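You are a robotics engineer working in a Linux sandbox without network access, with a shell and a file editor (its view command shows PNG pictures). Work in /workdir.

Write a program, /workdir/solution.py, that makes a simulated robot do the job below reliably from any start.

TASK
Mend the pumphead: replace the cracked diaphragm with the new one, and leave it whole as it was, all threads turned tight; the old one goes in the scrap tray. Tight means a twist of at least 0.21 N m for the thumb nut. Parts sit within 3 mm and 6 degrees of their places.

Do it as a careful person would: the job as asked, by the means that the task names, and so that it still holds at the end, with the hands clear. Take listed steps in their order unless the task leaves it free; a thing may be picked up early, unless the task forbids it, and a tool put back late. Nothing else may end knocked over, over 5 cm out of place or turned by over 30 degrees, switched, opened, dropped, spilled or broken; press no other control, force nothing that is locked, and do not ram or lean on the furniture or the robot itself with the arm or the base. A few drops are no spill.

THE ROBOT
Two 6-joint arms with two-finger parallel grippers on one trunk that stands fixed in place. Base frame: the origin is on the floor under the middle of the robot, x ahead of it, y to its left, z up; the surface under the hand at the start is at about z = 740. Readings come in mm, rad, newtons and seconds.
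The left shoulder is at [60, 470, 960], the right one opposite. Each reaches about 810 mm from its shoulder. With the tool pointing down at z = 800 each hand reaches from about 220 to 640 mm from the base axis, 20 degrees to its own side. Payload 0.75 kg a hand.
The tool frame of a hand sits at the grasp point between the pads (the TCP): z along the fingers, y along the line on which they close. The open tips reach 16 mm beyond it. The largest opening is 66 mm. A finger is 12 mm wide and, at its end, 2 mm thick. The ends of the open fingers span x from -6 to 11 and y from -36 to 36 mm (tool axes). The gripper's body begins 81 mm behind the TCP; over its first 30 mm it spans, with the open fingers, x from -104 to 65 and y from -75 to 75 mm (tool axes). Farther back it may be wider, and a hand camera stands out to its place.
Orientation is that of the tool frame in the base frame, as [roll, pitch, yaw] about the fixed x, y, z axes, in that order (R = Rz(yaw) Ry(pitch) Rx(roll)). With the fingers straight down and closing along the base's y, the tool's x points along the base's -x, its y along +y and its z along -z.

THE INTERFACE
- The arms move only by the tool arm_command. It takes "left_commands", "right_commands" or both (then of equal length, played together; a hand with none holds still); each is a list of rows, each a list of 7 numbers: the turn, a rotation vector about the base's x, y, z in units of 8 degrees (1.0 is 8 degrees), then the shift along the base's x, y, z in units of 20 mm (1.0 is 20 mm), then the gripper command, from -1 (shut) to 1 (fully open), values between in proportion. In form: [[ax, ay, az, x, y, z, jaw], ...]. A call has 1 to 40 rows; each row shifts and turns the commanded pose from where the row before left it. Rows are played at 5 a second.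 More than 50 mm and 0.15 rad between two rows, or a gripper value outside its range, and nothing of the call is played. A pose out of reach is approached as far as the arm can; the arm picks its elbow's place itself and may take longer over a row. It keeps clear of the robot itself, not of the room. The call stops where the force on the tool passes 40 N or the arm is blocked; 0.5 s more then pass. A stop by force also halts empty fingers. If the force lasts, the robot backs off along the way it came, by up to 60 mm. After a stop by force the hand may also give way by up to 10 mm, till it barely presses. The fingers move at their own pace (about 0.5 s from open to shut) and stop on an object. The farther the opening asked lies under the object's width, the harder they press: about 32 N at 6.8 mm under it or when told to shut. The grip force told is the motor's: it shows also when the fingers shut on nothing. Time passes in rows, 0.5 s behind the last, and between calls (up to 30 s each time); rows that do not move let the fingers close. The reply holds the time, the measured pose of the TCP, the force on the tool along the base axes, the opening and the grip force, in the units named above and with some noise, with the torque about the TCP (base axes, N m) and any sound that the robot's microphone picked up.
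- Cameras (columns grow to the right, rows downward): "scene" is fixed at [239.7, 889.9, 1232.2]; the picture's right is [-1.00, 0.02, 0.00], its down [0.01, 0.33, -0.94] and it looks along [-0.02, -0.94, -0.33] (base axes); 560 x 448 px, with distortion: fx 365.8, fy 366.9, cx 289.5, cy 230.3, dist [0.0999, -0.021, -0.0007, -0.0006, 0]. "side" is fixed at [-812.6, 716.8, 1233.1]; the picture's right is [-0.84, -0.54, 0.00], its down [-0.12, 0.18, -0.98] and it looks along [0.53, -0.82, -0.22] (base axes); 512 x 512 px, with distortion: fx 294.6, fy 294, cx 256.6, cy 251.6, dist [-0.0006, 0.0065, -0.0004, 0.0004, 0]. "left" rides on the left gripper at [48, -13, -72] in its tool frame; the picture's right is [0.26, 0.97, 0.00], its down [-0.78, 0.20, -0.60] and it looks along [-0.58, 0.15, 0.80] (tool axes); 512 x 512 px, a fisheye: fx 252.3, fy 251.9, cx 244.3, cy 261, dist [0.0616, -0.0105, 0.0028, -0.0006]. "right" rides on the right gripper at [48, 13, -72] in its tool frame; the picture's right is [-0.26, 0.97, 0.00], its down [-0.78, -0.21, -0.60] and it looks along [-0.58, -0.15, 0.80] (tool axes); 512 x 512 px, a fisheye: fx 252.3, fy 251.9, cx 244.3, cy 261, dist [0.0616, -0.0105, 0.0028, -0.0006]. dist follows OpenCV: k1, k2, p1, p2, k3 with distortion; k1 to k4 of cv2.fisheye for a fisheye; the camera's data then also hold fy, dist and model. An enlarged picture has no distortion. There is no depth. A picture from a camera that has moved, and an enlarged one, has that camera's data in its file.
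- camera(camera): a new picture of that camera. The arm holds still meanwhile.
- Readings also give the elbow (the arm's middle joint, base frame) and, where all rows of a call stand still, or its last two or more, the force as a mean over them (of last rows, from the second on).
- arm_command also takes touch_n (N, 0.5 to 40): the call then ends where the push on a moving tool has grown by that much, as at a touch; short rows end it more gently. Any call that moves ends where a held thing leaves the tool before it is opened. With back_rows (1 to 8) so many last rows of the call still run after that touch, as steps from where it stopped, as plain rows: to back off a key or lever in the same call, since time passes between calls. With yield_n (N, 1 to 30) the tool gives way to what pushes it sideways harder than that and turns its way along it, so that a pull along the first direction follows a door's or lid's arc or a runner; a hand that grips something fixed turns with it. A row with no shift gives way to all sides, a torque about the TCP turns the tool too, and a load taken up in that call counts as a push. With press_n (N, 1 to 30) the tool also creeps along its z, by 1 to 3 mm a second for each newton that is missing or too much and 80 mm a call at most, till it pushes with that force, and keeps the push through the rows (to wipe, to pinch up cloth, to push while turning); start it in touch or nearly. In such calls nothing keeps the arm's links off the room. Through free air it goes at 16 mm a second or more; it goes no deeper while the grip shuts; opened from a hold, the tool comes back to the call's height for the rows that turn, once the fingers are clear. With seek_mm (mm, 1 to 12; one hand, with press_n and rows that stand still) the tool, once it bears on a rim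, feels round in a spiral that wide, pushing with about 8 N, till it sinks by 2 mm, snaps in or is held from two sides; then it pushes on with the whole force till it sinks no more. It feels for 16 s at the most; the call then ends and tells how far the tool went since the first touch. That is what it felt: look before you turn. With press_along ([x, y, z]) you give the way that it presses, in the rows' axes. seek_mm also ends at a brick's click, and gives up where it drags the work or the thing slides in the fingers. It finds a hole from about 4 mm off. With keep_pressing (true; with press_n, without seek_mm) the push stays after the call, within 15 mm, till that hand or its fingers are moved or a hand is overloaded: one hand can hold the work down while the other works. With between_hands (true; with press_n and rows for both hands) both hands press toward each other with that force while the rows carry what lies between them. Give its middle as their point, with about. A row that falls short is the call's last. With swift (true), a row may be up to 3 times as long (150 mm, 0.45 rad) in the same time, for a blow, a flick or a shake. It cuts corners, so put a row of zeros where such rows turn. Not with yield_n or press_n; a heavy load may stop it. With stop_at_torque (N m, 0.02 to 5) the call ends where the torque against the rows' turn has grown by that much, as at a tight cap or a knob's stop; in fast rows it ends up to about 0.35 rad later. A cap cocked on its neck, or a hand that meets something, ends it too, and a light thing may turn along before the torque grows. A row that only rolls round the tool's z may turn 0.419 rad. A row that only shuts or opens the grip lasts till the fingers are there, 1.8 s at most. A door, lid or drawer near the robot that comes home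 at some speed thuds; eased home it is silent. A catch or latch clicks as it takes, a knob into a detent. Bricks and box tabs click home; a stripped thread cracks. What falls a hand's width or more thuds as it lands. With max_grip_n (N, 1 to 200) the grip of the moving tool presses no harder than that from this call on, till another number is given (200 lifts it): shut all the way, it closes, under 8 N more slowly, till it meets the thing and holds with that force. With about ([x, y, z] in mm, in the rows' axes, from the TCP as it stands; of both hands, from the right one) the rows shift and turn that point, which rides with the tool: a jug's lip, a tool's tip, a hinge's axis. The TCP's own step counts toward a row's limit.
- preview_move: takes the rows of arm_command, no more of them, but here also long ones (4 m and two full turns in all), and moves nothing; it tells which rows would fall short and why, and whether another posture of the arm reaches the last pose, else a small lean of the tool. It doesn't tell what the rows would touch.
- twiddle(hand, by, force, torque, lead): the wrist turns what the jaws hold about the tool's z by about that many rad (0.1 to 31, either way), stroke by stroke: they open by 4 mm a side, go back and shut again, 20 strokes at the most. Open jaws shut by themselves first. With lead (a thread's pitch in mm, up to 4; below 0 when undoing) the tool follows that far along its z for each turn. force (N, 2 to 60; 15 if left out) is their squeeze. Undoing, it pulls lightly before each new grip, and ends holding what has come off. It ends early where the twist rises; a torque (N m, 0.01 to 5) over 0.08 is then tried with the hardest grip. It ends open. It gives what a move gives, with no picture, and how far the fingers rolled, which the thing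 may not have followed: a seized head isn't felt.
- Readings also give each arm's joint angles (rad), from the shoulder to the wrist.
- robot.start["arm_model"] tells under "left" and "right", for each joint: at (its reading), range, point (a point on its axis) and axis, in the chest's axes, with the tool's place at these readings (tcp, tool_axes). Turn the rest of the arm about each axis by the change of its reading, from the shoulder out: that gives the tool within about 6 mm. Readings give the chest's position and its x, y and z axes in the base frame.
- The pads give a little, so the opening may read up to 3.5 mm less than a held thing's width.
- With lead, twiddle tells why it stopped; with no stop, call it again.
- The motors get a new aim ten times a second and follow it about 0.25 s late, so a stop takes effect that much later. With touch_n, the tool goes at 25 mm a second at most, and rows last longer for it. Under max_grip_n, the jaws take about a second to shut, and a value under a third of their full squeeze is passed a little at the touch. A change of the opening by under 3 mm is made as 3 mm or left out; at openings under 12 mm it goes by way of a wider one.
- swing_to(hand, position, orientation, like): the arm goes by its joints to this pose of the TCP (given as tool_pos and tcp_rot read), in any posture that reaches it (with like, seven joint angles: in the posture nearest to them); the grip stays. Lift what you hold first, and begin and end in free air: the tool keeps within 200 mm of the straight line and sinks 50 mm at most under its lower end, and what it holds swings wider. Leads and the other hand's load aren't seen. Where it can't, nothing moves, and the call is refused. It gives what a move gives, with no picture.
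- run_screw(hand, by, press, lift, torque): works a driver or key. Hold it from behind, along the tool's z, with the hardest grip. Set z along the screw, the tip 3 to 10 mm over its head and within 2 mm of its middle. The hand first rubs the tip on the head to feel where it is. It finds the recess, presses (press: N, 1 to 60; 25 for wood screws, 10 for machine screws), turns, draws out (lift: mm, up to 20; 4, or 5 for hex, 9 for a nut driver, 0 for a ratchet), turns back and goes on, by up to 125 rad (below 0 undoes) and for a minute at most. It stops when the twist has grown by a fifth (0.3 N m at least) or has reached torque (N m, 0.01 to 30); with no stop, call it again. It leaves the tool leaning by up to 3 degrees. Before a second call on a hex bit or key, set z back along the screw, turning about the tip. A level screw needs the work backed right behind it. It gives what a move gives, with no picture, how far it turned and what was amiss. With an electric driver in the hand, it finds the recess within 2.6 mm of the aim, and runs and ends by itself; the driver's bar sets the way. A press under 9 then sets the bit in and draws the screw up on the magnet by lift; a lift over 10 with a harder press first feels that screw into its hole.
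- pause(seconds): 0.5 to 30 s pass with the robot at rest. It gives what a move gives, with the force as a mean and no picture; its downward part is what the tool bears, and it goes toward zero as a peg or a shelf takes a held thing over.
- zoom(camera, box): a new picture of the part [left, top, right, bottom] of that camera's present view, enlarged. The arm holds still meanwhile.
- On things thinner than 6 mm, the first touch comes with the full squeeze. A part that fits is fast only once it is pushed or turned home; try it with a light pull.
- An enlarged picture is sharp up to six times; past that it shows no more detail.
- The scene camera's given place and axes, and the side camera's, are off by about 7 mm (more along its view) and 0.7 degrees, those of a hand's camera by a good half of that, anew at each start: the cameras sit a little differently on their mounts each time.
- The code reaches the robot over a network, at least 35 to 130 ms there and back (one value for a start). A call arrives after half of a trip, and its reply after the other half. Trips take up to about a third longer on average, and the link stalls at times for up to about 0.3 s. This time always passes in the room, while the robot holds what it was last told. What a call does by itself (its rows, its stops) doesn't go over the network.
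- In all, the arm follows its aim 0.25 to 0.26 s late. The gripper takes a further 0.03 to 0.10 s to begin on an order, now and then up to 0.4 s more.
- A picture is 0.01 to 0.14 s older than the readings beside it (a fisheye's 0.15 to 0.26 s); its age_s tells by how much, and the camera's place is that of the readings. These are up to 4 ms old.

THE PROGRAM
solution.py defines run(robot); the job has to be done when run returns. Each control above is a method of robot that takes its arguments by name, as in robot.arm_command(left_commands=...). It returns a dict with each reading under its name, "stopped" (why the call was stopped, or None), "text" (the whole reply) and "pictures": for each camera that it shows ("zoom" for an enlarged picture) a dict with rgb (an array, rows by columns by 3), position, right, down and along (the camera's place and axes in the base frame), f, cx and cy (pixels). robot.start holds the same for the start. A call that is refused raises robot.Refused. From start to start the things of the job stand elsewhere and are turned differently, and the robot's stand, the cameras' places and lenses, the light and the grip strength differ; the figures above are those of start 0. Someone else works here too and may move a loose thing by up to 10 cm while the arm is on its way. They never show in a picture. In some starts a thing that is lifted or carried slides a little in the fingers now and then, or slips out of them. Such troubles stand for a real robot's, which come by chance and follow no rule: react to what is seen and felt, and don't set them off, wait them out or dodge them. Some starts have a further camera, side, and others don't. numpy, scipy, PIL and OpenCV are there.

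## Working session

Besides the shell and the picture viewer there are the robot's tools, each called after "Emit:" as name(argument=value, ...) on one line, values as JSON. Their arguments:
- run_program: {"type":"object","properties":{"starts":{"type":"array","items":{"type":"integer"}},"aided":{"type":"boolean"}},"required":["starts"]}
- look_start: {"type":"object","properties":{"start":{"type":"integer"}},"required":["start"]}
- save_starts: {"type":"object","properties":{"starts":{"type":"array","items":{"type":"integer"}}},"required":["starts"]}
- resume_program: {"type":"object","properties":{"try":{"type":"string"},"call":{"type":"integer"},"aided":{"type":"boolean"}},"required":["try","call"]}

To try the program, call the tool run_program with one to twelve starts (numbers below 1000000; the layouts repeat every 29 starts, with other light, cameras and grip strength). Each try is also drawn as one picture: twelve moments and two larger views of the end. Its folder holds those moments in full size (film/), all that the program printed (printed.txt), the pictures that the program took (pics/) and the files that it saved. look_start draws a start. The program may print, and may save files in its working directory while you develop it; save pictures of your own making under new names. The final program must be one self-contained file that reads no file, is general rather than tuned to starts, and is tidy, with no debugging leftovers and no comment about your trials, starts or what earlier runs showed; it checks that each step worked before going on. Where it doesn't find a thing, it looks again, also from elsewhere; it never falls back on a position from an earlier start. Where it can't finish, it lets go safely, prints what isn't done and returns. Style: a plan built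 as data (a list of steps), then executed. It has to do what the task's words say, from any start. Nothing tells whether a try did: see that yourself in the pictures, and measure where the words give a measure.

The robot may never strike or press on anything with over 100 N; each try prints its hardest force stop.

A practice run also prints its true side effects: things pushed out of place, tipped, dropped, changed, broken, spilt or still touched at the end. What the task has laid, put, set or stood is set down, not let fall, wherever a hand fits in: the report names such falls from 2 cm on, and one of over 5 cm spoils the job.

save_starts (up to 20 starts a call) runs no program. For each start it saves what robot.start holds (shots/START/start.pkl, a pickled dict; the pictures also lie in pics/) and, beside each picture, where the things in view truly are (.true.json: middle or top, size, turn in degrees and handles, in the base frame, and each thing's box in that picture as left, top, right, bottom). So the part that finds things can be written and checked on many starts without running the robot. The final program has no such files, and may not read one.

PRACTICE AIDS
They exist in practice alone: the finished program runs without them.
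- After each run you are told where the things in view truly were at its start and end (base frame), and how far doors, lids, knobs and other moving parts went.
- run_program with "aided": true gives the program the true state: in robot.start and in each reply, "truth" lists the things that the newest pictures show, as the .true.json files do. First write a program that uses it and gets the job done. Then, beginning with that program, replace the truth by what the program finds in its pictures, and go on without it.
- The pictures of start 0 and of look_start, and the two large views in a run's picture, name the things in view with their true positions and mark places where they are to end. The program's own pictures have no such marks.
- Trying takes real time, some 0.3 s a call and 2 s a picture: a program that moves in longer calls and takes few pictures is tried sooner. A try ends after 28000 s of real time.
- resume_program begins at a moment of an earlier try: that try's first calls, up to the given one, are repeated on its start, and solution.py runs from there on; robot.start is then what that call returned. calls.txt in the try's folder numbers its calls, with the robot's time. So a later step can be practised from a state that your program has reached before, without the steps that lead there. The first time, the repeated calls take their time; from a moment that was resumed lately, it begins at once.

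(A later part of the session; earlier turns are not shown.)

```bash
cd /workdir/dev && cat job.py
```

```text
# ---------------------------------------------------------------- the workplace

SLOW = 1.6  # mm a row, wherever something may be touched
STROKE = 2.8  # rad of wrist roll to either side
THREAD_RUN = 7.5  # mm that a nut rises before it is free
TIGHT = 0.33  # N m
SEARCH = [(radius * np.cos(a), radius * np.sin(a)) for radius, count in ((0, 2), (1.0, 6), (2.0, 10))
          for a in np.arange(count) * 2 * np.pi / count]


class Astray(Trouble):
    """A part is not where it was."""

    def __init__(self, part):
        super().__init__(f"the {part.name} is not where it was")
        self.part = part


@dataclass(eq=False)
class Part:
    """A loose part: its seat on the pump, the height at which it enters that, and how it is gripped."""
    name: str
    shape: Shape
    seat: np.ndarray
    entry: float
    width: float
    grip_height: float
    pads: tuple
    force: float = 200
    seated: bool = True
    place: np.ndarray = None

    def __post_init__(self):
        self.nominal = self.seat[2, 3]

    @property
    def round(self):
        return self.shape.turns == 1

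    @property
    def opening(self):
        return min(round(self.width) + 14, 66)

    def grasp(self, pitch=0.0, turn=0.0):
        """The tool's pose in the part's frame; the fingers close along the part's x, unless turned."""
        R = rot(UP * turn) @ np.array([[0, 1, 0], [1, 0, 0], [0, 0, -1]]) @ rot([0, pitch, 0])
        return frame(UP * (self.grip_height + 4 * abs(pitch)), R) @ frame(-np.array(self.pads))

    def footprint(self):
        """Points on the bench under the part and the open fingers."""
        cells = GRID[::2, ::2].reshape(-1, 2)
        cells = cells[np.linalg.norm(cells, axis=1) < 80]
        near = np.min([s.distance(np.insert(cells, 2, 11, axis=1)) for s in self.shape.solids], axis=0) < 3
        return cells[near | (np.linalg.norm(cells, axis=1) < self.opening / 2 + 6)]


def cell(points):
    """The grid's indices at these places."""
    return tuple(np.moveaxis(np.clip(np.rint(points[..., :2] / CELL) + len(GRID) // 2, 0, len(GRID) - 1).astype(int), -1, 0))


class Workplace:
    """What is known of the bench and of the things on it, and the looking that keeps it up to date."""

    def __init__(self, robot):
        self.arms = [Arm(robot, "left"), Arm(robot, "right")]
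        self.pump, self.tray = np.eye(4), None
        self.views = []
        self.bare = self.heights = None
        self.parts = {part.name: part for part in [
            Part("outlet nut", NUT, frame([0, STUDS[1], 130]), STUD_TOP, 29, 11.5, (0.3, 0, 10.5)),
            Part("inlet nut", NUT, frame([0, STUDS[0], 130]), STUD_TOP, 29, 11.5, (0.3, 0, 10.5)),
            Part("head cover", COVER, frame(UP * 114), STUD_TOP, 56, 8, (3.5, 0, 12)),
            Part("valve plate", PLATE, frame(UP * 94), STUD_TOP, 56, 9, (3.5, 0, 12)),
            Part("cracked diaphragm", OLD_DIAPHRAGM, frame(UP * 81), 91, 20, 19.5, (3.5, 0, 13), 22),
            Part("new diaphragm", NEW_DIAPHRAGM, frame(UP * 81), 91, 20, 19.5, (3.5, 0, 13), 22, seated=False)]}

    def things(self, but=None):
        """The solids and poses of all that stands on the bench."""
        parts = [(p.shape.solids, p.place) for p in self.parts.values() if p is not but and p.place is not None]
        return [(PUMP, self.pump)] + parts + ([] if self.tray is None else [(TRAY_WALLS, self.tray)])

    def use(self, arm):
        for other in self.arms:
            if other is not arm:
                other.go_home()
        return arm

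    def nearest(self, T):
        return min(self.arms, key=lambda arm: arm.distance(T))

    def find_pump(self):
        for roll, y, arm in itertools.product((0, 1.3, -1.3, 2.6), (60, 220), self.arms):
            T = self.use(arm).upright([400, y * arm.outward, 300], roll)
            arm.move(frame(T[:3, 3], rot(0.45 * unit(np.cross(UP, arm.shoulder - T[:3, 3]))) @ T[:3, :3]))
            for fit in arm.look(check_mount=True).search(WHOLE_PUMP, spread=(20, 20, 20, 4, 4, 8)):
                note("pump", fit.share, fit.count, twist(fit.place) * D)  # dev
                if fit.share > 0.72 and fit.count > 150:
                    yaw = np.arctan2(fit.place[1, 0], fit.place[0, 0])
                    return frame(apply(fit.place, UP * 100) * [1, 1, 0], rot(UP * yaw))
        raise Trouble("the pump is not in sight")

    def get_bearings(self, arm):
        """Look at the pump from several sides, to learn where this hand truly is."""
        toward = unit(self.use(arm).shoulder * [1, 1, 0])
        for back, aside, height, roll in ((150, 0, 250, 0), (40, 0, 215, 1), (130, 90, 205, 0.5), (130, -90, 205, -0.5),
                                          (40, 0, 215, -1), (20, 0, 230, -2.6), (20, 0, 230, 2.6)):
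            arm.move(arm.lookout(toward * back + np.cross(UP, toward) * aside + UP * height, roll))
            view = arm.look(check_mount=True)
            rough = len(arm.pump_views) < 2
            fit = view.fit(WHOLE_PUMP.solids, view.roughly(WHOLE_PUMP.solids, self.pump),
                           (20, 20, 20, 4, 4, 5) if rough else (6, 6, 6, 1, 1, 1), reaches=(14, 10, 8, 6, 4, 2.5, 2))
            note("bearings", arm.side, fit.share, fit.count, twist(fit.place) * D)  # dev
            if fit.share > 0.62 and fit.count > 100:
                arm.pump_views.append((arm.q, fit.pose, fit.trust(0.5, 0.002)))
                arm.calibrate()
                self.views.append(View(view.pic, arm.pose @ arm.mount, view.hand))
        note(arm.errors[18:] * D, np.degrees(arm.errors[6:12]))  # dev
        require(len(arm.pump_views) >= 4 and arm.finger_views, f"the {arm.side} hand could not get its bearings")

    def map_bench(self):
        """Where the bench is bare, and how tall the things behind the pump may be that hide it."""
        gap = PUMP[0].distance(np.insert(GRID, 2, 8, axis=-1))
        self.bare = sum(view.bare_bench((gap > 15) & (gap < 50)) for view in self.views) >= 2
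        tray = TRAY.solids[0].distance(apply(inv(self.tray), np.insert(GRID, 2, 8, axis=-1)))
        behind = GRID @ self.arms[0].base[:2, 0] > 0
        depth = CELL * ndimage.distance_transform_edt(~self.bare & behind & (gap > 30) & (tray > 20))
        self.heights = np.where(depth > 28, np.minimum(2.5 * depth, 270), 0)

    def survey(self):
        """Find the pump, the scrap tray, the new diaphragm and the free bench."""
        self.views = []
        for arm in self.arms:
            arm.stand, arm.pump_views = frame(-UP * BENCH_HEIGHT), []
            arm.errors[:18] = 0
            arm.go_home()
        pump = self.find_pump()
        for arm in self.arms:
            arm.stand = inv(pump) @ arm.stand
        for arm in sorted(self.arms, key=lambda arm: -arm.distance(self.pump)):
            self.get_bearings(arm)
        for part in self.parts.values():
            part.place = part.seat if part.seated else None
        self.tray = self.seek(TRAY, "scrap tray", self.pump, self.views)
        self.locate(self.parts["new diaphragm"], self.views)
        self.map_bench()

    def look_over(self, T, roll=0.0):
        arm = self.use(self.nearest(T))
        arm.travel(arm.lookout(np.r_[T[:2, 3], TRAVEL_HEIGHT], roll))
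        if arm.jaw < 1 and not arm.part:
            arm.grip(66)
        return arm.look()

    def seek(self, shape, name, near, views=(), floor=0.0):
        """Find a thing in these views, else from more and more places; a look from right above must confirm it."""
        def lookouts():
            yield from views
            for radius, count in ((0, 2), (130, 4), (270, 6)):
                for k in range(count):
                    angle = 2 * np.pi * k / count
                    yield self.look_over(frame(near[:3, 3] + rot(UP * angle) @ [0, radius, 0]), 2.2 * (k % 2))

        refuted = []
        for view in lookouts():
            for fit in view.search(shape, floor, self.things()):
                note("seen", name, fit.share, fit.count, fit.place[:3, 3], tilt(fit.place))  # dev
                if fit.share > 0.68 and all(np.linalg.norm(fit.place[:3, 3] - p) > 15 for p in refuted):
                    for again in self.look_over(fit.place).search(shape, floor, self.things()):
                        note("again", name, again.share, again.count, again.place[:3, 3], tilt(again.place))  # dev
                        if again.share > 0.62 and np.linalg.norm((again.place - fit.place)[:3, 3]) < 20:
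                            return again.place
                    refuted.append(fit.place[:3, 3])
        raise Trouble(f"the {name} is not in sight")

    def locate(self, part, views=(), near=None):
        """Find a loose part anew. Of its two ways round, it has the one nearer to how it was."""
        last = next(T for T in (near, part.place, self.pump) if T is not None)
        part.place, part.seated = None, False
        place = self.seek(part.shape, part.name, last, views)
        part.place = place if place[:3, 0] @ last[:3, 0] > 0 else spun(place, np.pi)

    def sight(self, arm, part):
        """Take a close look at a part where it is thought to be; tells whether it is there."""
        view = arm.look()
        lean = 0.7 if part.seated else 6 if tilt(part.place) > 8 else 2
        fit = view.fit(part.shape.solids, part.place, (5, 5, 4, lean, lean, 3), self.things(part),
                       reaches=(14, 10, 6, 4, 2.5, 2))
        note("sight", part.name, fit.share, fit.count, fit.place[:3, 3], tilt(fit.place), TRUE(part))  # dev
        if fit.share > 0.5 and fit.count > 20:
            part.place = fit.place
        return part.place is fit.place

    def sight_held(self, arm):
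        """See how the part sits in the fingers; gives its pose."""
        part, view, pose = arm.part, arm.look(), arm.pose
        require(arm.opening > part.width - 6, f"the {part.name} slipped out of the fingers")
        fit = view.fit(part.shape.solids, pose @ arm.held, (3, 3, 3, 2, 2, 1), self.things())
        if fit.share < 0.65:
            slides = [frame(np.add(part.pads, [x, 0, z]), rot([0, pitch, 0])) @ frame(-np.array(part.pads))
                      for x, z, pitch in itertools.product((-5, 0, 5), (-3, 4), (-0.25, 0, 0.25))]
            fit = best_fit([fit] + [view.fit(part.shape.solids, pose @ slide @ arm.held, (4, 4, 4, 8, 8, 3), self.things())
                                    for slide in slides])
        note("held", part.name, fit.share, fit.count, "slid", twist(inv(pose @ arm.held) @ fit.place) * D, "at", fit.place[:3, 3], tilt(fit.place), TRUE(part))  # dev
        if fit.share > 0.45:
            arm.held = inv(pose) @ fit.place
        return pose @ arm.held

    def cost(self, arm, T, part, rise=20):
        """How awkward it is for the hand to be at this pose and to rise from it; infinite if it can't."""
        if not (arm.reaches(T, part.opening) and arm.stretch(raised(T, rise)) < STRETCH - 2):
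            return np.inf
        local = hand_points(part.opening)
        points, margin = apply(T, local), np.minimum(0.5 + 0.12 * (16 - local[:, 2]), 10)
        room = points[:, 2]
        for solids, place in self.things(part):
            if np.linalg.norm((place - T)[:2, 3]) < (320 if solids is PUMP else 160):
                inside = apply(inv(place), points)
                room = np.min([room] + [solid.distance(inside) for solid in solids], axis=0)
        if (room < margin).any():
            return np.inf
        return (3 * max((self.heights[cell(points)] - points[:, 2]).max(), 0) + 8 * max(2 - (room / margin).min(), 0)
                + 0.3 * max(arm.stretch(raised(T, rise)) - 570, 0) + abs(arm.joints_for(T)[5]))

    def easiest(self, arm, part, place, grasp, rise=20):
        """The least cost of holding the part at a place, and its pose then: a round part may be spun."""
        options = [spun(place, a) for a in np.arange(24) * np.pi / 12] if part.round else [place]
        return min(((self.cost(arm, T @ grasp, part, rise), T) for T in options), key=lambda option: option[0])

    def spots(self, part, arms):
        """Free places on the bench for the part within reach of these arms, the best first."""
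        bare = self.bare.copy()
        for other in self.parts.values():
            if other is not part and other.place is not None and not other.seated:
                taken = np.ones_like(bare)
                taken[cell(apply(other.place, np.insert(other.footprint(), 2, 11, axis=1)))] = False
                bare &= CELL * ndimage.distance_transform_edt(taken) > (22 if other.shape is NEW_DIAPHRAGM else 8)
        room = CELL * ndimage.distance_transform_edt(np.pad(bare, 1))[1:-1, 1:-1]
        places = GRID[::4, ::4][room[::4, ::4] > 25]
        reach = np.array([np.linalg.norm(places - arm.shoulder[:2], axis=1) for arm in arms])
        effort = 0.1 * np.linalg.norm(places, axis=1) + 0.4 * (np.maximum(reach - 550, 0) + np.maximum(300 - reach, 0)).sum(0)
        options = []
        for angle in [0] if part.round else np.arange(-5, 7) * np.pi / 6:
            R = rot(UP * angle)
            clear = room[cell(places[:, None] + part.footprint() @ R[:2, :2].T)].min(1)
            options += [(e - 1.5 * min(c, 22) + 3 * abs(angle), frame([*p, 0], R))
                        for p, e, c, r in zip(places, effort, clear, reach.max(0)) if c > 5 and r < 592]
        return [T for _, T in sorted(options, key=lambda option: option[0])]


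# ---------------------------------------------------------------- the work

class Job(Workplace):
    def choose(self, part, arms, place=None, rise=20):
        """The best arm and pose to grip the part with, such that it can be laid at the place; None if there's none."""
        pitches = np.radians([0, 9, -9, 18, -18, 28, -28] if part.round else [0, 7, -7, 14, -14])
        best, least = None, np.inf
        for arm, pitch, turn in itertools.product(arms, pitches, [0] if part.round else [0, np.pi]):
            grasp, cost = part.grasp(pitch, turn), 30 * abs(pitch)
            if cost < least:
                taking, T = self.easiest(arm, part, part.place, grasp, self.way_out(part) if part.seated else 20)
                cost += taking
            if cost < least and place is not None:
                cost += self.easiest(arm, part, place, grasp, rise)[0]
            if cost < least:
                best, least = (arm, inv(part.place) @ T @ grasp), cost
        note("choose", part.name, least, best and (best[0].side, tilt(-best[1]), best[0].joints_for(part.place @ best[1])[5]))  # dev
        return best

    @staticmethod
    def way_out(part):
        return part.entry - part.nominal + 8

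    def close_on(self, arm, part, force):
        arm.grip(0, force)
        require(abs(arm.opening - part.width) < 4, f"the fingers missed the {part.name}")

    def take(self, arm, part):
        """The part is in the fingers now."""
        arm.part, arm.held = part, inv(arm.pose) @ part.place
        part.place, part.seated = None, False

    def let_go(self, arm):
        part = arm.part
        part.place, arm.part = arm.pose @ arm.held, None
        arm.grip(part.opening)

    def pick(self, arm, part, grasp):
        """Grip the part, looking at it again on the way down, and lift it clear."""
        def approach(height):
            return arm.leaned(part.place @ raised(grasp, height), STRETCH)

        self.use(arm).travel(arm.leaned(raised(approach(20), 30)))
        arm.grip(part.opening if part.seated else min(part.opening + 10, 66))
        for height in (22, 14):
            if not self.sight(arm, part):
                raise Astray(part)
            arm.move(approach(height), step=6)
        arm.grip(part.opening)
        arm.settle(approach(14), across=1, height=2)
        arm.move(approach(1), step=SLOW)
        arm.settle(approach(0), across=0.8, height=1.2, angle=1)
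        self.close_on(arm, part, part.force)
        start, seated = arm.pose, part.seated
        self.take(arm, part)
        seen = self.sight_held(arm)
        if seated:
            part.seat = inv(self.pump) @ (frame(seen[:3, 3]) if part.round else seen)
        arm.move(arm.leaned(raised(start, self.way_out(part) if seated else 20), STRETCH), step=2.5)
        self.sight_held(arm)

    def fetch(self, part, arms, place, rise=20):
        """Get the part into one of these hands so that it can be laid at the place, by way of the bench if need be."""
        for _ in range(3):
            choice = self.choose(part, arms, place, rise)
            if choice:
                self.pick(choice[0], part, choice[1])
                return choice[0]
            choice = self.choose(part, self.arms)
            require(choice, f"no hand can get at the {part.name}")
            self.pick(choice[0], part, choice[1])
            self.put_aside(choice[0], [min(arms, key=lambda arm: arm.distance(place))])
        raise Trouble(f"the {part.name} could not be handed over")

    def set_down(self, arm, place):
        """Lower the part till it rests at the place, and let go; tells whether the place was free."""
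        part = arm.part
        arm.travel(arm.leaned(raised(place, 50) @ inv(arm.held)))
        self.sight_held(arm)
        arm.move(arm.leaned(raised(place, 32) @ inv(arm.held), STRETCH), step=5)
        for height in (17, 5):
            arm.move(arm.leaned(raised(place, height) @ inv(arm.held), STRETCH), step=SLOW)
            seen = self.sight_held(arm)
            if seen[2, 3] > place[2, 3] + height + 6:
                arm.move(arm.leaned(raised(arm.pose, 30)), step=5)
                return False
        arm.settle(raised(place, 4) @ inv(arm.held), across=2, height=1.5, angle=1, tries=3)
        for height in (-1.5, -4, -6.5):
            arm.move(raised(place, height) @ inv(arm.held), step=SLOW)
            note("down", height, (arm.pose @ arm.held)[:3, 3], arm.force)  # dev
            if (arm.pose @ arm.held)[2, 3] > place[2, 3] + height + 2:
                break
        self.let_go(arm)
        arm.move(arm.leaned(raised(arm.pose, 40), STRETCH), step=5)
        if not self.sight(arm, part):
            self.locate(part)
        return True

    def put_aside(self, arm, takers=()):
        """Set the held part down on free bench, where the takers reach it too."""
        part, tried = arm.part, []
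        for limit in (25, 150):
            for spot in self.spots(part, [arm, *takers]):
                if all(np.abs(spot - T).max() > 15 or np.abs(spot - T)[:3, :3].max() > 0.1 for T in tried):
                    tried.append(spot)
                    cost, place = self.easiest(arm, part, spot, inv(arm.held))
                    if cost < limit:
                        note("spot", part.name, cost, len(tried), twist(place) * D)  # dev
                        if self.set_down(arm, place):
                            return
                        self.bare &= np.linalg.norm(GRID - place[:2, 3], axis=2) > 30
                        raise Trouble("something lies in the way")
            tried = []
        raise Trouble(f"there is no room for the {part.name}")

    def take_off(self, part):
        """Lift a part off the studs and lay it on the bench."""
        if part.seated:
            self.put_aside(self.fetch(part, [self.nearest(part.place)], None))

    def scrap(self, part):
        """Lay the part in the scrap tray."""
        if not self.in_tray(part):
            tray, self.tray = self.tray, None
            self.tray = self.seek(TRAY, "scrap tray", tray)
            place = raised(frame(self.tray[:3, 3] * [1, 1, 0]), TRAY_FLOOR)
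            arm = self.fetch(part, self.arms, place, 30)
            self.parts["new diaphragm"].seat = part.seat
            arm.travel(arm.lookout(np.r_[place[:2, 3], TRAVEL_HEIGHT]))
            for fit in arm.look().search(TRAY)[:1]:
                self.tray, place = fit.place, frame([*fit.place[:2, 3], TRAY_FLOOR])
            cost, place = self.easiest(arm, part, place, inv(arm.held))
            require(cost < np.inf and self.set_down(arm, place), "the scrap tray is out of reach")
            require(self.in_tray(part), f"the {part.name} is not in the tray")

    def in_tray(self, part):
        return (np.abs(apply(inv(self.tray) @ part.place, UP * 12) - UP * 15) < (35, 27, 12)).all()

    def feel_in(self, arm, seat, depth):
        """Lower the part at its seat, then at places all round, until it sinks in; gives the seat as it was felt."""
        part = arm.part
        over = part.entry - part.nominal
        for offset in SEARCH:
            place = frame([*offset, 0]) @ seat
            arm.move(raised(place, over + 4) @ inv(arm.held), step=SLOW)
            self.sight_held(arm)
            arm.settle(raised(place, over + 3) @ inv(arm.held), across=0.35, height=1.2, angle=0.5, tries=8)
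            before = (arm.pose @ arm.held - seat)[:3, 3]  # dev
            arm.move(raised(place, over - depth) @ inv(arm.held), step=SLOW)
            note("peck", part.name, offset, "before", before, "after", (arm.pose @ arm.held - seat)[:3, 3] - UP * over, arm.force)  # dev
            seen = self.sight_held(arm)
            if seen[2, 3] < seat[2, 3] + over - depth / 2 and tilt(inv(seat) @ seen) < 3:
                return frame((seen - seat)[:3, 3] * [1, 1, 0]) @ seat
        raise Trouble(f"the {part.name} does not go in")

    def put_in(self, part):
        """Bring a part to its seat on the pump and press it home."""
        if not part.seated:
            rise = self.way_out(part)
            arm = self.fetch(part, [self.nearest(self.pump)], self.pump @ part.seat, rise)
            cost, seat = self.easiest(arm, part, self.pump @ part.seat, inv(arm.held), rise)
            require(cost < np.inf, f"the {part.name} sits badly in the fingers")
            arm.travel(arm.leaned(raised(seat, STUD_TOP + 22 - seat[2, 3]) @ inv(arm.held)))
            self.sight_held(arm)
            arm.move(raised(seat, rise) @ inv(arm.held), step=3)
            felt = self.feel_in(arm, seat, 6)
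            for shift in [(0, 0), *SEARCH[1:7]]:
                arm.move(frame([*shift, -4]) @ felt @ inv(arm.held), step=SLOW)
                note("home", (arm.pose @ arm.held - seat)[:3, 3], arm.force)  # dev
                if self.sight_held(arm)[2, 3] < seat[2, 3] + 1.5:
                    break
            else:
                raise Trouble(f"the {part.name} jams")
            self.let_go(arm)
            part.seated = True
            arm.move(arm.leaned(raised(arm.pose, 25), STRETCH), step=4)
            self.check_seated(arm, part)

    def check_seated(self, arm, part):
        require(self.sight(arm, part), f"the {part.name} is not to be seen on the pump")
        off = inv(self.pump @ part.seat) @ part.place
        require(np.linalg.norm(off[:3, 3]) < 2.8 and tilt(off) < 4, f"the {part.name} is not in its place")

    def over_nut(self, arm, nut, position, roll):
        """The pose at which the wrist rolls a nut that stands at this position."""
        T = arm.upright(position + UP * nut.grip_height, roll) @ frame(-np.array(nut.pads))
        T = arm.leaned(T, STRETCH - 2)
        return spun(T, arm.joints_for(T)[5] - roll)

    def reach_nut(self, arm, nut, roll):
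        """Bring the open fingers down round a nut on its stud."""
        self.use(arm).travel(self.over_nut(arm, nut, nut.place[:3, 3] + UP * 40, roll))
        arm.grip(nut.opening)
        for height in (20, 14):
            if not self.sight(arm, nut):
                raise Astray(nut)
            arm.move(self.over_nut(arm, nut, nut.place[:3, 3] + UP * height, roll), step=5)
        arm.settle(self.over_nut(arm, nut, nut.place[:3, 3] + UP * 14, roll), across=1.2, height=2, angle=1.5)
        arm.move(self.over_nut(arm, nut, nut.place[:3, 3] + UP, roll), step=SLOW)

    def grip_nut(self, arm, nut, roll, force):
        """Open, roll back and take a new hold of a nut on its stud; gives its height."""
        arm.grip(nut.opening)
        arm.roll_to(roll)
        if not self.sight(arm, nut):
            raise Astray(nut)
        arm.settle(self.over_nut(arm, nut, nut.place[:3, 3], roll), across=0.9, height=1.2, angle=1.2)
        self.close_on(arm, nut, force)
        return nut.place[2, 3]

    def comes_up(self, arm, nut):
        """Pull lightly at the gripped nut; if it holds, go back."""
        start = arm.pose
        self.sight(arm, nut)
        before = nut.place
        for height in (4, 7):
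            arm.move(arm.leaned(raised(start, height), STRETCH), step=SLOW)
            if arm.pose[2, 3] > start[2, 3] + 3:
                break
        nut.place = raised(before, arm.pose[2, 3] - start[2, 3])
        self.sight(arm, nut)
        note("pull", arm.pose[2, 3] - start[2, 3], nut.place[2, 3] - before[2, 3], arm.force)  # dev
        if nut.place[2, 3] > before[2, 3] + 2.2:
            return True
        arm.move(start, step=SLOW)
        return False

    def unscrew(self, nut):
        """Turn a nut off its stud and lay it on the bench."""
        if nut.seated:
            arm = self.nearest(nut.place)
            self.reach_nut(arm, nut, -STROKE)
            for stroke in range(14):
                height = self.grip_nut(arm, nut, -STROKE, 200 if stroke == 0 else 14)
                arm.roll_to(STROKE)
                if height > nut.nominal + THREAD_RUN - 3:
                    self.sight(arm, nut)
                    nut.seat = inv(self.pump) @ frame([*nut.place[:2, 3], nut.nominal])
                    if self.comes_up(arm, nut):
                        break
            else:
                raise Trouble(f"the {nut.name} does not come off")
            self.close_on(arm, nut, nut.force)
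            self.take(arm, nut)
            arm.move(arm.leaned(raised(arm.pose, 12), STRETCH), step=SLOW)
            self.sight_held(arm)
            self.put_aside(arm)

    def start_thread(self, arm, nut):
        """Stand the nut on its stud and turn it until a light pull no longer lifts it."""
        tip = (self.pump @ nut.seat)[:3, 3] + UP * THREAD_RUN

        def holding_at(position):
            T = self.over_nut(arm, nut, position, STROKE)
            return frame(position - (T @ arm.held)[:3, 3]) @ T

        self.fetch(nut, [arm], None)
        arm.travel(holding_at(tip + UP * 25))
        for offset in SEARCH:
            target = tip + [*offset, 0]
            arm.move(holding_at(target + UP * 8), step=3)
            self.sight_held(arm)
            arm.settle(holding_at(target + UP * 5), across=0.35, height=1.2, tries=8)
            before = (arm.pose @ arm.held)[:3, 3] - tip  # dev
            arm.move(holding_at(target - UP * 4), step=SLOW)
            note("stand", offset, before, self.sight_held(arm)[:3, 3] - tip, arm.force)  # dev
            arm.grip(0, 14)
            arm.roll_to(-STROKE, 0.2)
            note("turned", arm.torque, arm.force)  # dev
            nut.place = self.sight_held(arm)
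            if not self.comes_up(arm, nut):
                arm.part, nut.seated = None, True
                return
            self.take(arm, nut)
            arm.move(arm.leaned(raised(arm.pose, 5), STRETCH), step=SLOW)
            arm.roll_to(STROKE)
        raise Trouble(f"the {nut.name} does not take its thread")

    def screw_on(self, nut):
        """Put a nut on its stud, run it down with a light grip and turn it tight."""
        arm = self.nearest(self.pump @ nut.seat)
        if nut.seated:
            self.reach_nut(arm, nut, STROKE)
        else:
            self.start_thread(arm, nut)
        for _ in range(12):
            self.grip_nut(arm, nut, STROKE, 6)
            arm.roll_to(-STROKE)
            note("ran", arm.torque, (arm.q - arm.unchain(arm.aim))[5] * 1e3, arm.opening, arm.pose[:3, 3], arm.force)  # dev
            if arm.torque > 0.09:
                break
        self.grip_nut(arm, nut, 1.0, 200)
        for _ in range(60):
            arm.roll(-0.015)
            note("tight", arm.torque, (arm.q - arm.unchain(arm.aim))[5] * 1e3, arm.q[5] * 1e3, arm.force)  # dev
            if arm.torque > TIGHT:
                break
        else:
            raise Trouble(f"the {nut.name} does not get tight")
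        arm.grip(nut.opening)
        arm.move(arm.leaned(raised(arm.pose, 22), STRETCH), step=4)
        self.check_seated(arm, nut)

    def stand_clear(self):
        for arm in self.arms:
            arm.go_home()

    def recover(self, trouble):
        """After a failed attempt: get the hands free and up, and find what has gone astray."""
        raise trouble  # dev


PLAN = [
    ("look over the bench", Job.survey, None),
    ("unscrew", Job.unscrew, "outlet nut"),
    ("unscrew", Job.unscrew, "inlet nut"),
    ("lift off", Job.take_off, "head cover"),
    ("lift off", Job.take_off, "valve plate"),
    ("scrap", Job.scrap, "cracked diaphragm"),
    ("put in", Job.put_in, "new diaphragm"),
    ("put back", Job.put_in, "valve plate"),
    ("put back", Job.put_in, "head cover"),
    ("screw on", Job.screw_on, "inlet nut"),
    ("screw on", Job.screw_on, "outlet nut"),
    ("take the hands away", Job.stand_clear, None),
]
```

```bash
cd /workdir/dev && cat vis.py things.py
```

```text
import numpy as np, cv2
from scipy.spatial.transform import Rotation
from scipy import ndimage
from scipy.spatial import ConvexHull


# ---------------------------------------------------------------- geometry

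def unit(v):
    v = np.asarray(v, float)
    return v / np.maximum(np.linalg.norm(v, axis=-1, keepdims=True), 1e-12)


def rot(v):
    return cv2.Rodrigues(np.array(v, float))[0]


def rotvec(R):
    return Rotation.from_matrix(R[:3, :3]).as_rotvec()


def frame(p=(0, 0, 0), R=None):
    T = np.eye(4)
    T[:3, 3] = p
    if R is not None:
        T[:3, :3] = R
    return T


def inv(T):
    return frame(-T[:3, :3].T @ T[:3, 3], T[:3, :3].T)


def apply(T, p):
    return np.asarray(p, float) @ T[:3, :3].T + T[:3, 3]


def raised(T, height):
    return frame([0, 0, height]) @ T


def spun(T, angle):
    return T @ frame(R=rot([0, 0, angle]))


def tilt(T):
    return np.degrees(np.arccos(np.clip(T[2, 2], -1, 1)))


def ramp(x, low, high):
    return np.clip((x - low) / (high - low), 0, 1)


class Picture:
    """A picture with its lens; points are given in the camera's own axes."""

    def __init__(self, data, grey=None):
        self.rgb = data["rgb"].astype(np.float32)
        self.f = np.array([data["f"], data.get("fy", data["f"])])
        self.c = np.array([data["cx"], data["cy"]]) - (0.5 if "model" in data else 0.25)
        self.told = frame(data["position"], Rotation.from_matrix(
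            np.array([data["right"], data["down"], data["along"]]).T).as_matrix())
        self.angle = np.linspace(0, 1.5, 3000)
        self.fisheye = data.get("model") == "fisheye"
        if self.fisheye:
            k, a = data["dist"], self.angle
            self.radius = a * (1 + k[0] * a ** 2 + k[1] * a ** 4 + k[2] * a ** 6 + k[3] * a ** 8)
        else:
            self.radius = np.tan(self.angle)
        self.grey = self.bench_colour() if grey is None else grey
        r, g, b = np.moveaxis(np.log(cv2.GaussianBlur(self.rgb, (0, 0), 0.7) / self.grey + 0.08), 2, 0)
        self.green = ramp(np.minimum(g - r, 1.6 * (b - r)), 0.06, 0.28)
        self.gold = ramp(g - b, 0.10, 0.45) * ramp(r - g, -0.2, -0.05)
        self.red = ramp(r - g - np.maximum(g - b, 0), 0.15, 0.5)
        self.light = (r + g + b) / 3
        self.chroma = np.maximum(np.maximum(r, g), b) - np.minimum(np.minimum(r, g), b)
        dark = ramp(-self.light, 0.35, 0.8)
        self.cues = np.dstack([self.green, self.gold, self.red, self.light, dark]).astype(np.float32)

    def bench_colour(self):
        pixels = self.rgb[::4, ::4].reshape(-1, 3)
        top = pixels.max(1)
        plain = (top > 70) & (top < 250) & (np.ptp(pixels, axis=1) < 0.2 * top)
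        return np.median(pixels[plain], 0) if plain.sum() > 50 else np.full(3, 170, np.float32)

    def shows(self, uv):
        inside = ((uv > 3) & (uv < np.array(self.rgb.shape[1::-1]) - 4)).all(-1)
        if self.fisheye:
            inside &= np.linalg.norm((uv - self.c) / self.f, axis=-1) < 1.1
        return inside

    def project(self, p):
        r = np.maximum(np.hypot(p[..., 0], p[..., 1]), 1e-9)
        scale = np.interp(np.arctan2(r, p[..., 2]), self.angle, self.radius) / r
        return p[..., :2] * scale[..., None] * self.f + self.c

    def rays(self, uv):
        q = (np.asarray(uv, float) - self.c) / self.f
        r = np.maximum(np.linalg.norm(q, axis=-1), 1e-9)
        a = np.interp(r, self.radius, self.angle)
        return np.concatenate([q * (np.sin(a) / r)[..., None], np.cos(a)[..., None]], -1)


def sample(image, uv):
    uv = np.asarray(uv, np.float32)
    flat = uv.reshape(len(uv), -1, 2)
    out = cv2.remap(image, flat[..., 0], flat[..., 1], cv2.INTER_LINEAR, borderMode=cv2.BORDER_CONSTANT)
    return out.reshape(uv.shape[:-1] + image.shape[2:])


# ---------------------------------------------------------------- solids

class Box:
    def __init__(self, paint, x, y, z, outline=True):
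        self.paint, self.outline = paint, outline
        self.lo, self.hi = np.array([x, y, z], float).T

    def moved(self, by):
        return Box(self.paint, *np.c_[self.lo + by, self.hi + by], self.outline)

    def distance(self, p):
        return np.linalg.norm(np.maximum(np.maximum(self.lo - p, p - self.hi), 0), axis=-1)

    def hit(self, eye, rays):
        with np.errstate(divide="ignore", invalid="ignore"):
            a, b = (self.lo - eye) / rays, (self.hi - eye) / rays
        near, far = np.minimum(a, b).max(1), np.maximum(a, b).min(1)
        return np.where((near < far) & (near > 0), near, np.inf)

    def edges(self, eye, step):
        out = []
        for k in range(3):
            i, j = (k + 1) % 3, (k + 2) % 3
            n = int((self.hi[k] - self.lo[k]) / step)
            for a in (self.lo[i], self.hi[i]):
                for b in (self.lo[j], self.hi[j]):
                    row = np.zeros((n, 6))
                    row[:, k] = np.linspace(self.lo[k], self.hi[k], n + 2)[1:-1]
                    row[:, i], row[:, j], row[:, 3 + k] = a, b, 1
                    out.append(row)
        return np.vstack(out)


class Drum:
    """A cylinder along z (axis 2) or y (axis 1)."""

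    def __init__(self, paint, middle, radius, span, axis=2, outline=True):
        self.paint, self.outline = paint, outline
        self.middle, self.radius, self.span, self.axis = np.array(middle, float), radius, span, axis
        self.plane = [k for k in range(3) if k != axis]

    def moved(self, by):
        return Drum(self.paint, self.middle + by[self.plane], self.radius, self.span + by[self.axis], self.axis, self.outline)

    def distance(self, p):
        out = np.linalg.norm(p[..., self.plane] - self.middle, axis=-1) - self.radius
        beyond = np.maximum(self.span[0] - p[..., self.axis], p[..., self.axis] - self.span[1])
        return np.hypot(np.maximum(out, 0), np.maximum(beyond, 0))

    def hit(self, eye, rays):
        o, d = eye[self.plane] - self.middle, rays[:, self.plane]
        a, b = (d * d).sum(1) + 1e-12, d @ o
        with np.errstate(divide="ignore", invalid="ignore"):
            root = np.sqrt(b * b - a * (o @ o - self.radius ** 2))
            ends = (np.array(self.span)[:, None] - eye[self.axis]) / rays[:, self.axis]
        near = np.maximum((-b - root) / a, ends.min(0))
        far = np.minimum((-b + root) / a, ends.max(0))
        return np.where((near < far) & (near > 0), near, np.inf)

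    def edges(self, eye, step):
        def points(angle, height, along):
            row = np.zeros((len(angle), 6))
            row[:, self.plane] = self.middle + self.radius * np.c_[np.cos(angle), np.sin(angle)]
            row[:, self.axis] = height
            if along:
                row[:, 3 + self.axis] = 1
            else:
                row[:, np.add(self.plane, 3)] = np.c_[-np.sin(angle), np.cos(angle)]
            return row

        ring = np.linspace(0, 2 * np.pi, max(12, int(2 * np.pi * self.radius / step)), endpoint=False)
        length = self.span[1] - self.span[0]
        out = [points(ring, h, False) for h in (self.span if length > 0.5 else self.span[1:])]
        o = eye[self.plane] - self.middle
        if np.hypot(*o) > self.radius:
            heights = np.linspace(*self.span, int(length / step) + 2)[1:-1]
            for side in (-1, 1):
                angle = np.arctan2(o[1], o[0]) + side * np.arccos(self.radius / np.hypot(*o))
                out.append(points(np.full(len(heights), angle), heights, True))
        return np.vstack(out)


class Wedge:
    """The convex solid between two four-cornered ends."""

    def __init__(self, paint, corners, outline=True):
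        self.paint, self.outline, self.corners = paint, outline, np.array(corners, float)
        self.planes = ConvexHull(self.corners).equations

    def hit(self, eye, rays):
        rate = rays @ self.planes[:, :3].T
        with np.errstate(divide="ignore", invalid="ignore"):
            t = -(self.planes[:, :3] @ eye + self.planes[:, 3]) / rate
        near, far = np.where(rate < 0, t, -np.inf).max(1), np.where(rate > 0, t, np.inf).min(1)
        return np.where((near < far) & (near > 0), near, np.inf)

    def edges(self, eye, step):
        out = []
        for k in range(4):
            for a, b in (self.corners[[k, k + 4]], self.corners[[k, (k + 1) % 4]]):
                n = min(int(3 * np.linalg.norm(b - a) / step), 30)
                out.append(np.c_[np.linspace(a, b, n + 2)[1:-1], np.tile(unit(b - a), (n, 1))])
        return np.vstack(out)


def cast(scene, rays):
    """Depth and paint of the first solid on each ray; scene lists (solids, pose in the camera)."""
    depth, paint = np.full(len(rays), np.inf), np.zeros(len(rays), int)
    for solids, T in scene:
        eye, local = inv(T)[:3, 3], rays @ T[:3, :3]
        for solid in solids:
            t = solid.hit(eye, local)
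            paint[t < depth] = solid.paint
            depth = np.minimum(t, depth)
    return depth, paint


# A paint is what it adds to each cue of a picture: green, gold, red, light and dark.
BENCH, GREEN, GOLD, GOLD_TOP, RED, WHITE, WHITE_TOP, STEEL, DARK, FINGER = range(10)
CUE = np.zeros((10, 5))
CUE[GREEN, 0] = CUE[GOLD, 1] = CUE[GOLD_TOP, 1] = CUE[RED, 2] = CUE[DARK, 4] = 1
CUE[[GOLD_TOP, WHITE, WHITE_TOP], 3] = 4, 5, 13


def outline(pic, solids, T, others=(), step=2.5):
    """Visible edge points of the solids, their normals in the picture and the cue that changes across them."""
    eye = inv(T)[:3, 3]
    each = [s.edges(eye, step) if s.outline else np.zeros((0, 6)) for s in solids]
    owner = np.repeat(np.arange(len(each)), [len(e) for e in each])
    edges = np.vstack(each)
    p = apply(T, edges[:, :3])
    uv = pic.project(p)
    along = unit(pic.project(apply(T, edges[:, :3] + 0.1 * edges[:, 3:])) - uv)
    normal = np.c_[-along[:, 1], along[:, 0]]
    scene = [(solids, T), *others]
    distance = np.linalg.norm(p, axis=1)
    offsets = np.array([0, -0.5, 0.5, -2.5, 2.5])[:, None, None]
    depth, paint = (v.reshape(5, -1) for v in cast(scene, pic.rays(uv + offsets * normal).reshape(-1, 3)))
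    cue = CUE[paint[2]] - CUE[paint[1]]
    cue[np.abs(cue[:, :3]).sum(1) > 0, 3:] = 0
    steady = (CUE[paint[1], :3] == CUE[paint[3], :3]).all(1) & (CUE[paint[2], :3] == CUE[paint[4], :3]).all(1)
    keep = pic.shows(uv) & (depth[0] > distance - 0.7) & cue.any(1) & steady & (paint != FINGER).all(0)
    return edges[keep, :3], normal[keep], cue[keep], owner[keep]


def match(pic, uv, normal, cue, reach):
    """How far along its normal each edge point's edge lies in the picture, and whether it was found."""
    s = np.arange(-reach - 3, reach + 3.01, 0.5)
    line = uv[:, None] + s[None, :, None] * normal[:, None]
    profile = (sample(pic.cues, line) * cue[:, None]).sum(2)
    rise = ndimage.gaussian_filter1d(profile, 2.0, axis=1, order=1) * 7 * pic.shows(line)
    peaks = (rise >= ndimage.maximum_filter1d(rise, 3, axis=1)) & (np.abs(s) <= reach)
    best = (np.minimum(rise, 0.8) * peaks * np.exp(-0.5 * (s / reach) ** 2)).argmax(1).clip(4, len(s) - 5)
    rows = np.arange(len(uv))
    colours = sample(pic.rgb, line)
    change = colours[rows, best + 4] - colours[rows, best - 4]
    slope = ndimage.gaussian_filter1d((colours * change[:, None]).sum(2), 1.4, axis=1, order=1)
    near = np.abs(np.arange(len(s)) - best[:, None]) <= 3
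    top = np.where(near, slope, -np.inf).argmax(1)
    a, b, c = slope[rows, top - 1], slope[rows, top], slope[rows, top + 1]
    shift = s[top] + 0.25 * np.clip((a - c) / np.minimum(a - 2 * b + c, -1e-9), -1, 1)
    return shift, (rise[rows, best] > 0.2) & peaks[rows, best]


def motion(x):
    return frame(x[:3], rot(x[3:]))


def twist(T):
    return np.r_[T[:3, 3], rotvec(T)]


class Fit:
    """The pose in the camera at which the solids' edges lie on those of the picture."""

    def __init__(self, pic, solids, guess, spread, others=(), reaches=(10, 6, 4, 2.5, 2), prior=None):
        T, prior = guess, guess if prior is None else prior
        stiffness = np.diag(1 / np.r_[spread[:3], np.radians(spread[3:])] ** 2)
        self.pose, self.share, self.count = T, 0.0, 0
        for reach in reaches:
            points, normal, cue, owner = outline(pic, solids, T, others)
            if len(points) < 8:
                return
            uv = pic.project(apply(T, points))
            shift, found = match(pic, uv, normal, cue, reach)
            seen = uv + shift[:, None] * normal
            for scale in (reach / 2, reach / 3, reach / 4):
                uv = pic.project(apply(T, points))
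                miss = ((seen - uv) * normal).sum(1)
                J = np.array([((pic.project(apply(T @ motion(d), points)) - uv) * normal).sum(1)
                              for d in np.eye(6) * 1e-4]).T / 1e-4
                weight = found / (1 + (miss / scale) ** 2) ** 2 / (2 * scale) ** 2
                self.information = J.T @ (J * weight[:, None])
                T = T @ motion(np.linalg.solve(self.information + stiffness,
                                               J.T @ (weight * miss) - stiffness @ twist(inv(prior) @ T)))
        good = found & (np.abs(miss) < 1.0)
        self.pose, self.share, self.count = T, good.mean(), good.sum()
        self.points, self.seen, self.normal, self.good, self.owner, self.miss = points, seen, normal, good, owner, miss  # dev

    def trust(self, mm, rad):
        """The matrix that weighs a deviation from this pose, which is no surer than so many mm and rad."""
        spread = 9 * np.linalg.inv(self.information + 1e-6 * np.eye(6)) + np.diag([mm] * 3 + [rad] * 3) ** 2
        return np.linalg.cholesky(np.linalg.inv(spread)).T


def best_fit(fits):
    return max(fits, key=lambda fit: fit.share)


# ---------------------------------------------------------------- the things
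# Lengths are in mm. The pump's frame has its origin on the bench under the head, z up and the motor toward -y.

UP = np.array([0.0, 0.0, 1.0])
BENCH_HEIGHT = 740.0
STUDS, STUD_TOP = (39, -39), 139.0


def ring(cue, middle, height, inner, outer, count=12):
    """Pairs of points between which a cue drops, round a circle."""
    spokes = [np.array([np.cos(a), np.sin(a)]) for a in np.linspace(0, 2 * np.pi, count, endpoint=False)]
    return [(cue, height, middle + inner * spoke, middle + outer * spoke) for spoke in spokes]


def border(cue, half, height, inward, outward):
    """Pairs of points between which a cue drops, round a rectangle."""
    pairs = []
    for out in np.vstack([np.eye(2), -np.eye(2)]):
        for along in (-0.7, -0.25, 0.25, 0.7):
            edge = (out + along * out[::-1]) * half
            pairs.append((cue, height, edge - inward * out, edge + outward * out))
    return pairs


@dataclass
class Shape:
    solids: list
    contrasts: list
    turns: int = 1
    rests: tuple = (np.eye(4),)


def diaphragm(side, top, cue):
    solids = [Drum(side, (0, 0), 24, (10, 13)), Drum(side, (0, 0), 10, (13, 24.9)), Drum(top, (0, 0), 10, (24.9, 25))]
    tipped = [frame(UP * 12.3, rot(0.46 * np.array([np.cos(a), np.sin(a), 0]))) @ frame(UP * -12.5)
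              for a in np.arange(8) * np.pi / 4]
    return Shape(solids, ring(cue, (0, 0), 12, 17, 30, 16), rests=(np.eye(4), *tipped))


PUMP = [Box(GREEN, (-50, 50), (-140, 60), (6, 10)), Box(GREEN, (-37.8, 37.8), (-51.8, 51.8), (10, 76.6)),
        Box(STEEL, (-34, 34), (-52, 52), (78, 94)), Box(STEEL, (-38.2, -38), (-35.5, 35.5), (26.2, 56.6)),
        Box(RED, (-34.2, -34), (-3, 3), (78.7, 93.2)), Drum(STEEL, (0, 48), 37, (-134, -52), 1, outline=False),
        *[Drum(STEEL, (0, y), 4, (94, STUD_TOP)) for y in STUDS]]
PLATE = Shape([Box(WHITE, (-28, 28), (-52, 52), (0, 20)), Box(RED, (-28.2, -28), (-3, 3), (0.5, 19.5)),
               *[Drum(GOLD, (0, y), 8, (20, 20.2)) for y in (15, -15)]],
              ring(1, (0, 15), 20, 3, 14, 8) + ring(1, (0, -15), 20, 3, 14, 8) + border(3, (28, 52), 12, 10, 12)[::2], 12)
COVER = Shape([Box(GREEN, (-28, 28), (-52, 52), (0.3, 16)), Box(RED, (-28.2, -28), (-3, 3), (0.5, 15.5)),
               Drum(GOLD, (0, 8), 4.3, (52, 72), 1), Drum(GOLD, (0, 8), 4.3, (-72, -52), 1)],
              border(0, (28, 52), 8, 7, 14) + ring(1, (0, 63), 8, 0, 16, 4) + ring(1, (0, -63), 8, 0, 16, 4), 12)
NUT = Shape([Drum(GOLD, (0, 0), 9, (0, 6.2)), Drum(GOLD, (0, 0), 14.6, (6.2, 16.9)),
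             Drum(GOLD_TOP, (0, 0), 14.6, (16.9, 17))], ring(1, (0, 0), 12, 9, 22))
OLD_DIAPHRAGM, NEW_DIAPHRAGM = diaphragm(GOLD, GOLD_TOP, 1), diaphragm(WHITE, WHITE_TOP, 3)
TRAY = Shape([Box(RED, (-60, 60), (-50, 50), (0, 25))], border(2, (60, 50), 15, 10, 16), 12)
TRAY_FLOOR = 4.0
TRAY_WALLS = [Box(RED, (-60, 60), (-50, 50), (0, TRAY_FLOOR)),
              *[Box(RED, x, (-50, 50), (0, 25)) for x in ((-60, -55), (55, 60))],
              *[Box(RED, (-60, 60), y, (0, 25)) for y in ((-50, -45), (45, 50))]]
WHOLE_PUMP = Shape(PUMP + [solid.moved(place) for shape, place in
                           [(PLATE, UP * 94), (COVER, UP * 114), *[(NUT, np.array([0, y, 130])) for y in STUDS]]
                           for solid in shape.solids],
                   [pair for y in STUDS for pair in
                    ring(1, (0, y), 143, 9, 23, 8) + [(0, 136, np.array([x, 0]), np.array([0, y])) for x in (-14, 0, 14)]],
                   18, (np.eye(4), frame(R=rot(UP * np.pi))))


def fingers(opening, paint=FINGER):
    """The hand as its camera sees it, in the tool's frame."""
    top = -40 if paint == DARK else -60
    tip = np.array([[-1.1, 0.05, 16], [8.8, 0.05, 16], [8.8, 1.8, 16], [-1.1, 1.8, 16]])
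    flare = np.array([[-19.4, 5.3, -56], [11.3, 5.3, -56], [11.3, 24.2, -56], [-19.4, 24.2, -56]]) / 56
    corners = np.vstack([tip, tip + (16 - top) * flare]) + [0, opening / 2, 0]
    solids = [Box(FINGER, (-104, 30), (-75, 75), (-111, -75))]
    for side in (-1, 1):
        span = sorted(side * (opening / 2 + np.array([3, 28])))
        solids += [Wedge(paint, corners * [1, side, 1]), Drum(FINGER, (19, -52), 12.5, span, 1)]
    return solids


@functools.lru_cache
def hand_points(opening):
    """Points all over the hand, in the tool's frame."""
    def block(x, y, z, step):
        axes = [np.linspace(low, high, int(abs(high - low) / step) + 2) for low, high in (x, y, z)]
        return np.unique(np.stack(np.meshgrid(*axes), -1).reshape(-1, 3), axis=0)

    finger = np.vstack([block((-1.1 - 0.35 * h, 8.8 + 0.2 * h), (0.1 * h, 1.8 + 0.43 * h), (16 - h, 16 - h), 8)
                        for h in range(0, 64, 7)] + [block((-22, 31), (3, 28), (-80, -42), 12)]) + [0, opening / 2, 0]
    return np.vstack([finger, finger * [1, -1, 1], block((-22, 22), (-75, 75), (-111, -81), 16),
                      block((30, 65), (-35, 35), (-111, -66), 16), block((-104, -22), (-30, 30), (-150, -104), 20),
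                      block((-32, 32), (-40, 40), (-230, -111), 25)])


CELL = 2.5
GRID = np.dstack(np.meshgrid(*[np.arange(-180, 181) * CELL] * 2, indexing="ij"))


class View:
    """A hand camera's picture, with where the camera was and what of the hand is in its way."""

    def __init__(self, pic, camera, hand):
        self.pic, self.camera, self.hand = pic, camera, hand
        self.coarse = np.dstack(np.meshgrid(*[np.arange(0, n, 4) + 1.5 for n in pic.rgb.shape[1::-1]]))

    def clear(self):
        depth = cast(self.hand, self.pic.rays(self.coarse).reshape(-1, 3))[0].reshape(self.coarse.shape[:2])
        clear = ndimage.binary_erosion(np.isinf(depth) & self.pic.shows(self.coarse))
        return np.kron(clear, np.ones((4, 4), np.float32))

    def pixels(self, places, height):
        return self.pic.project(apply(inv(self.camera), np.insert(places, 2, height, axis=-1)))

    def fit(self, solids, guess, spread, others=(), **options):
        back = inv(self.camera)
        fit = Fit(self.pic, solids, back @ guess, spread, self.hand + [(s, back @ T) for s, T in others], **options)
        fit.place = self.camera @ fit.pose
        return fit

    def roughly(self, solids, guess, far=22):
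        """The guess, turned about the camera so that its green and gold lie on those of the picture."""
        T = inv(self.camera) @ guess
        paint = cast([(solids, T), *self.hand], self.pic.rays(self.coarse).reshape(-1, 3))[1].reshape(self.coarse.shape[:2])
        masks, score = CUE[paint, :2].astype(np.float32), 0
        if not masks.any():
            return guess
        for cue, weight in ((0, 1), (1, 3)):
            seen = np.pad(cv2.resize(self.pic.cues[..., cue], paint.shape[::-1], interpolation=cv2.INTER_AREA), far)
            mask = masks[..., cue] - cv2.GaussianBlur(masks[..., cue], (0, 0), 5)
            score = score + weight * cv2.matchTemplate(seen, mask, cv2.TM_CCORR)
        shift = 4 * (np.array(np.unravel_index(score.argmax(), score.shape))[::-1] - far)
        middle = self.coarse[masks.any(2)].mean(0)
        return self.camera @ frame(R=rot(np.cross(self.pic.rays(middle), self.pic.rays(middle + shift)))) @ T

    def candidates(self, shape, floor=0.0):
        """Places and turns on the floor at which the picture has the shape's contrasts, the best first."""
        grid, maps = GRID + self.camera[:2, 3], {}
        for cue, height in {pair[:2] for pair in shape.contrasts}:
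            uv = self.pixels(grid, floor + height)
            values = sample(self.pic.cues[..., cue], uv) * (12 if cue == 3 else 1.3)
            maps[cue, height] = np.pad(np.where(sample(self.clear, uv) > 0.5, values, np.nan), 45, constant_values=np.nan)
        scores, turns = [], [rot(UP * np.pi * k / shape.turns) for k in range(shape.turns)]
        for R in turns:
            total = 0
            for cue, height, *pair in shape.contrasts:
                inner, outer = (maps[cue, height][i:i + len(grid), j:j + len(grid)]
                                for i, j in np.rint(np.array(pair) @ R[:2, :2].T / CELL).astype(int) + 45)
                total = total + np.nan_to_num(np.clip(inner - outer, -1, 1))
            scores.append(cv2.GaussianBlur(total / len(shape.contrasts), (0, 0), 1))
        best, turn = np.max(scores, 0), np.argmax(scores, 0)
        peaks = sorted(zip(*np.nonzero((best == ndimage.maximum_filter(best, 15)) & (best > 0.5))), key=lambda p: -best[p])
        return [frame([*grid[p], floor], turns[turn[p]]) for p in peaks[:6]]

    def search(self, shape, floor=0.0, others=(), spread=(8, 8, 3, 1.5, 1.5, 6)):
        """Every good fit of the shape lying on the floor, the best first."""
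        found = []
        for T in self.candidates(shape, floor):
            fit = best_fit(self.fit(shape.solids, T @ rest, spread, others) for rest in shape.rests)
            found.append(self.fit(shape.solids, fit.place, (4, 4, 2, 6, 6, 3), others))
        return sorted((fit for fit in found if fit.share > 0.55 and fit.count > 20), key=lambda fit: -fit.share)

    def bare_bench(self, known):
        """The cells of the grid that show plain bench, unbroken from cells known to be bench."""
        edges = ndimage.gaussian_gradient_magnitude(self.pic.light, 1.2)
        plain = (edges < 0.012) & (self.pic.chroma < 0.12) & (self.pic.light > -0.6) & (self.clear > 0)
        plain = ndimage.binary_erosion(ndimage.binary_closing(plain), iterations=2).astype(np.float32)
        patches = ndimage.label(ndimage.binary_opening(sample(plain, self.pixels(GRID, 0)) > 0.5, iterations=3))[0]
        touching = np.bincount(patches[known], minlength=patches.max() + 1) > 30
        return touching[patches] & (patches > 0)
```

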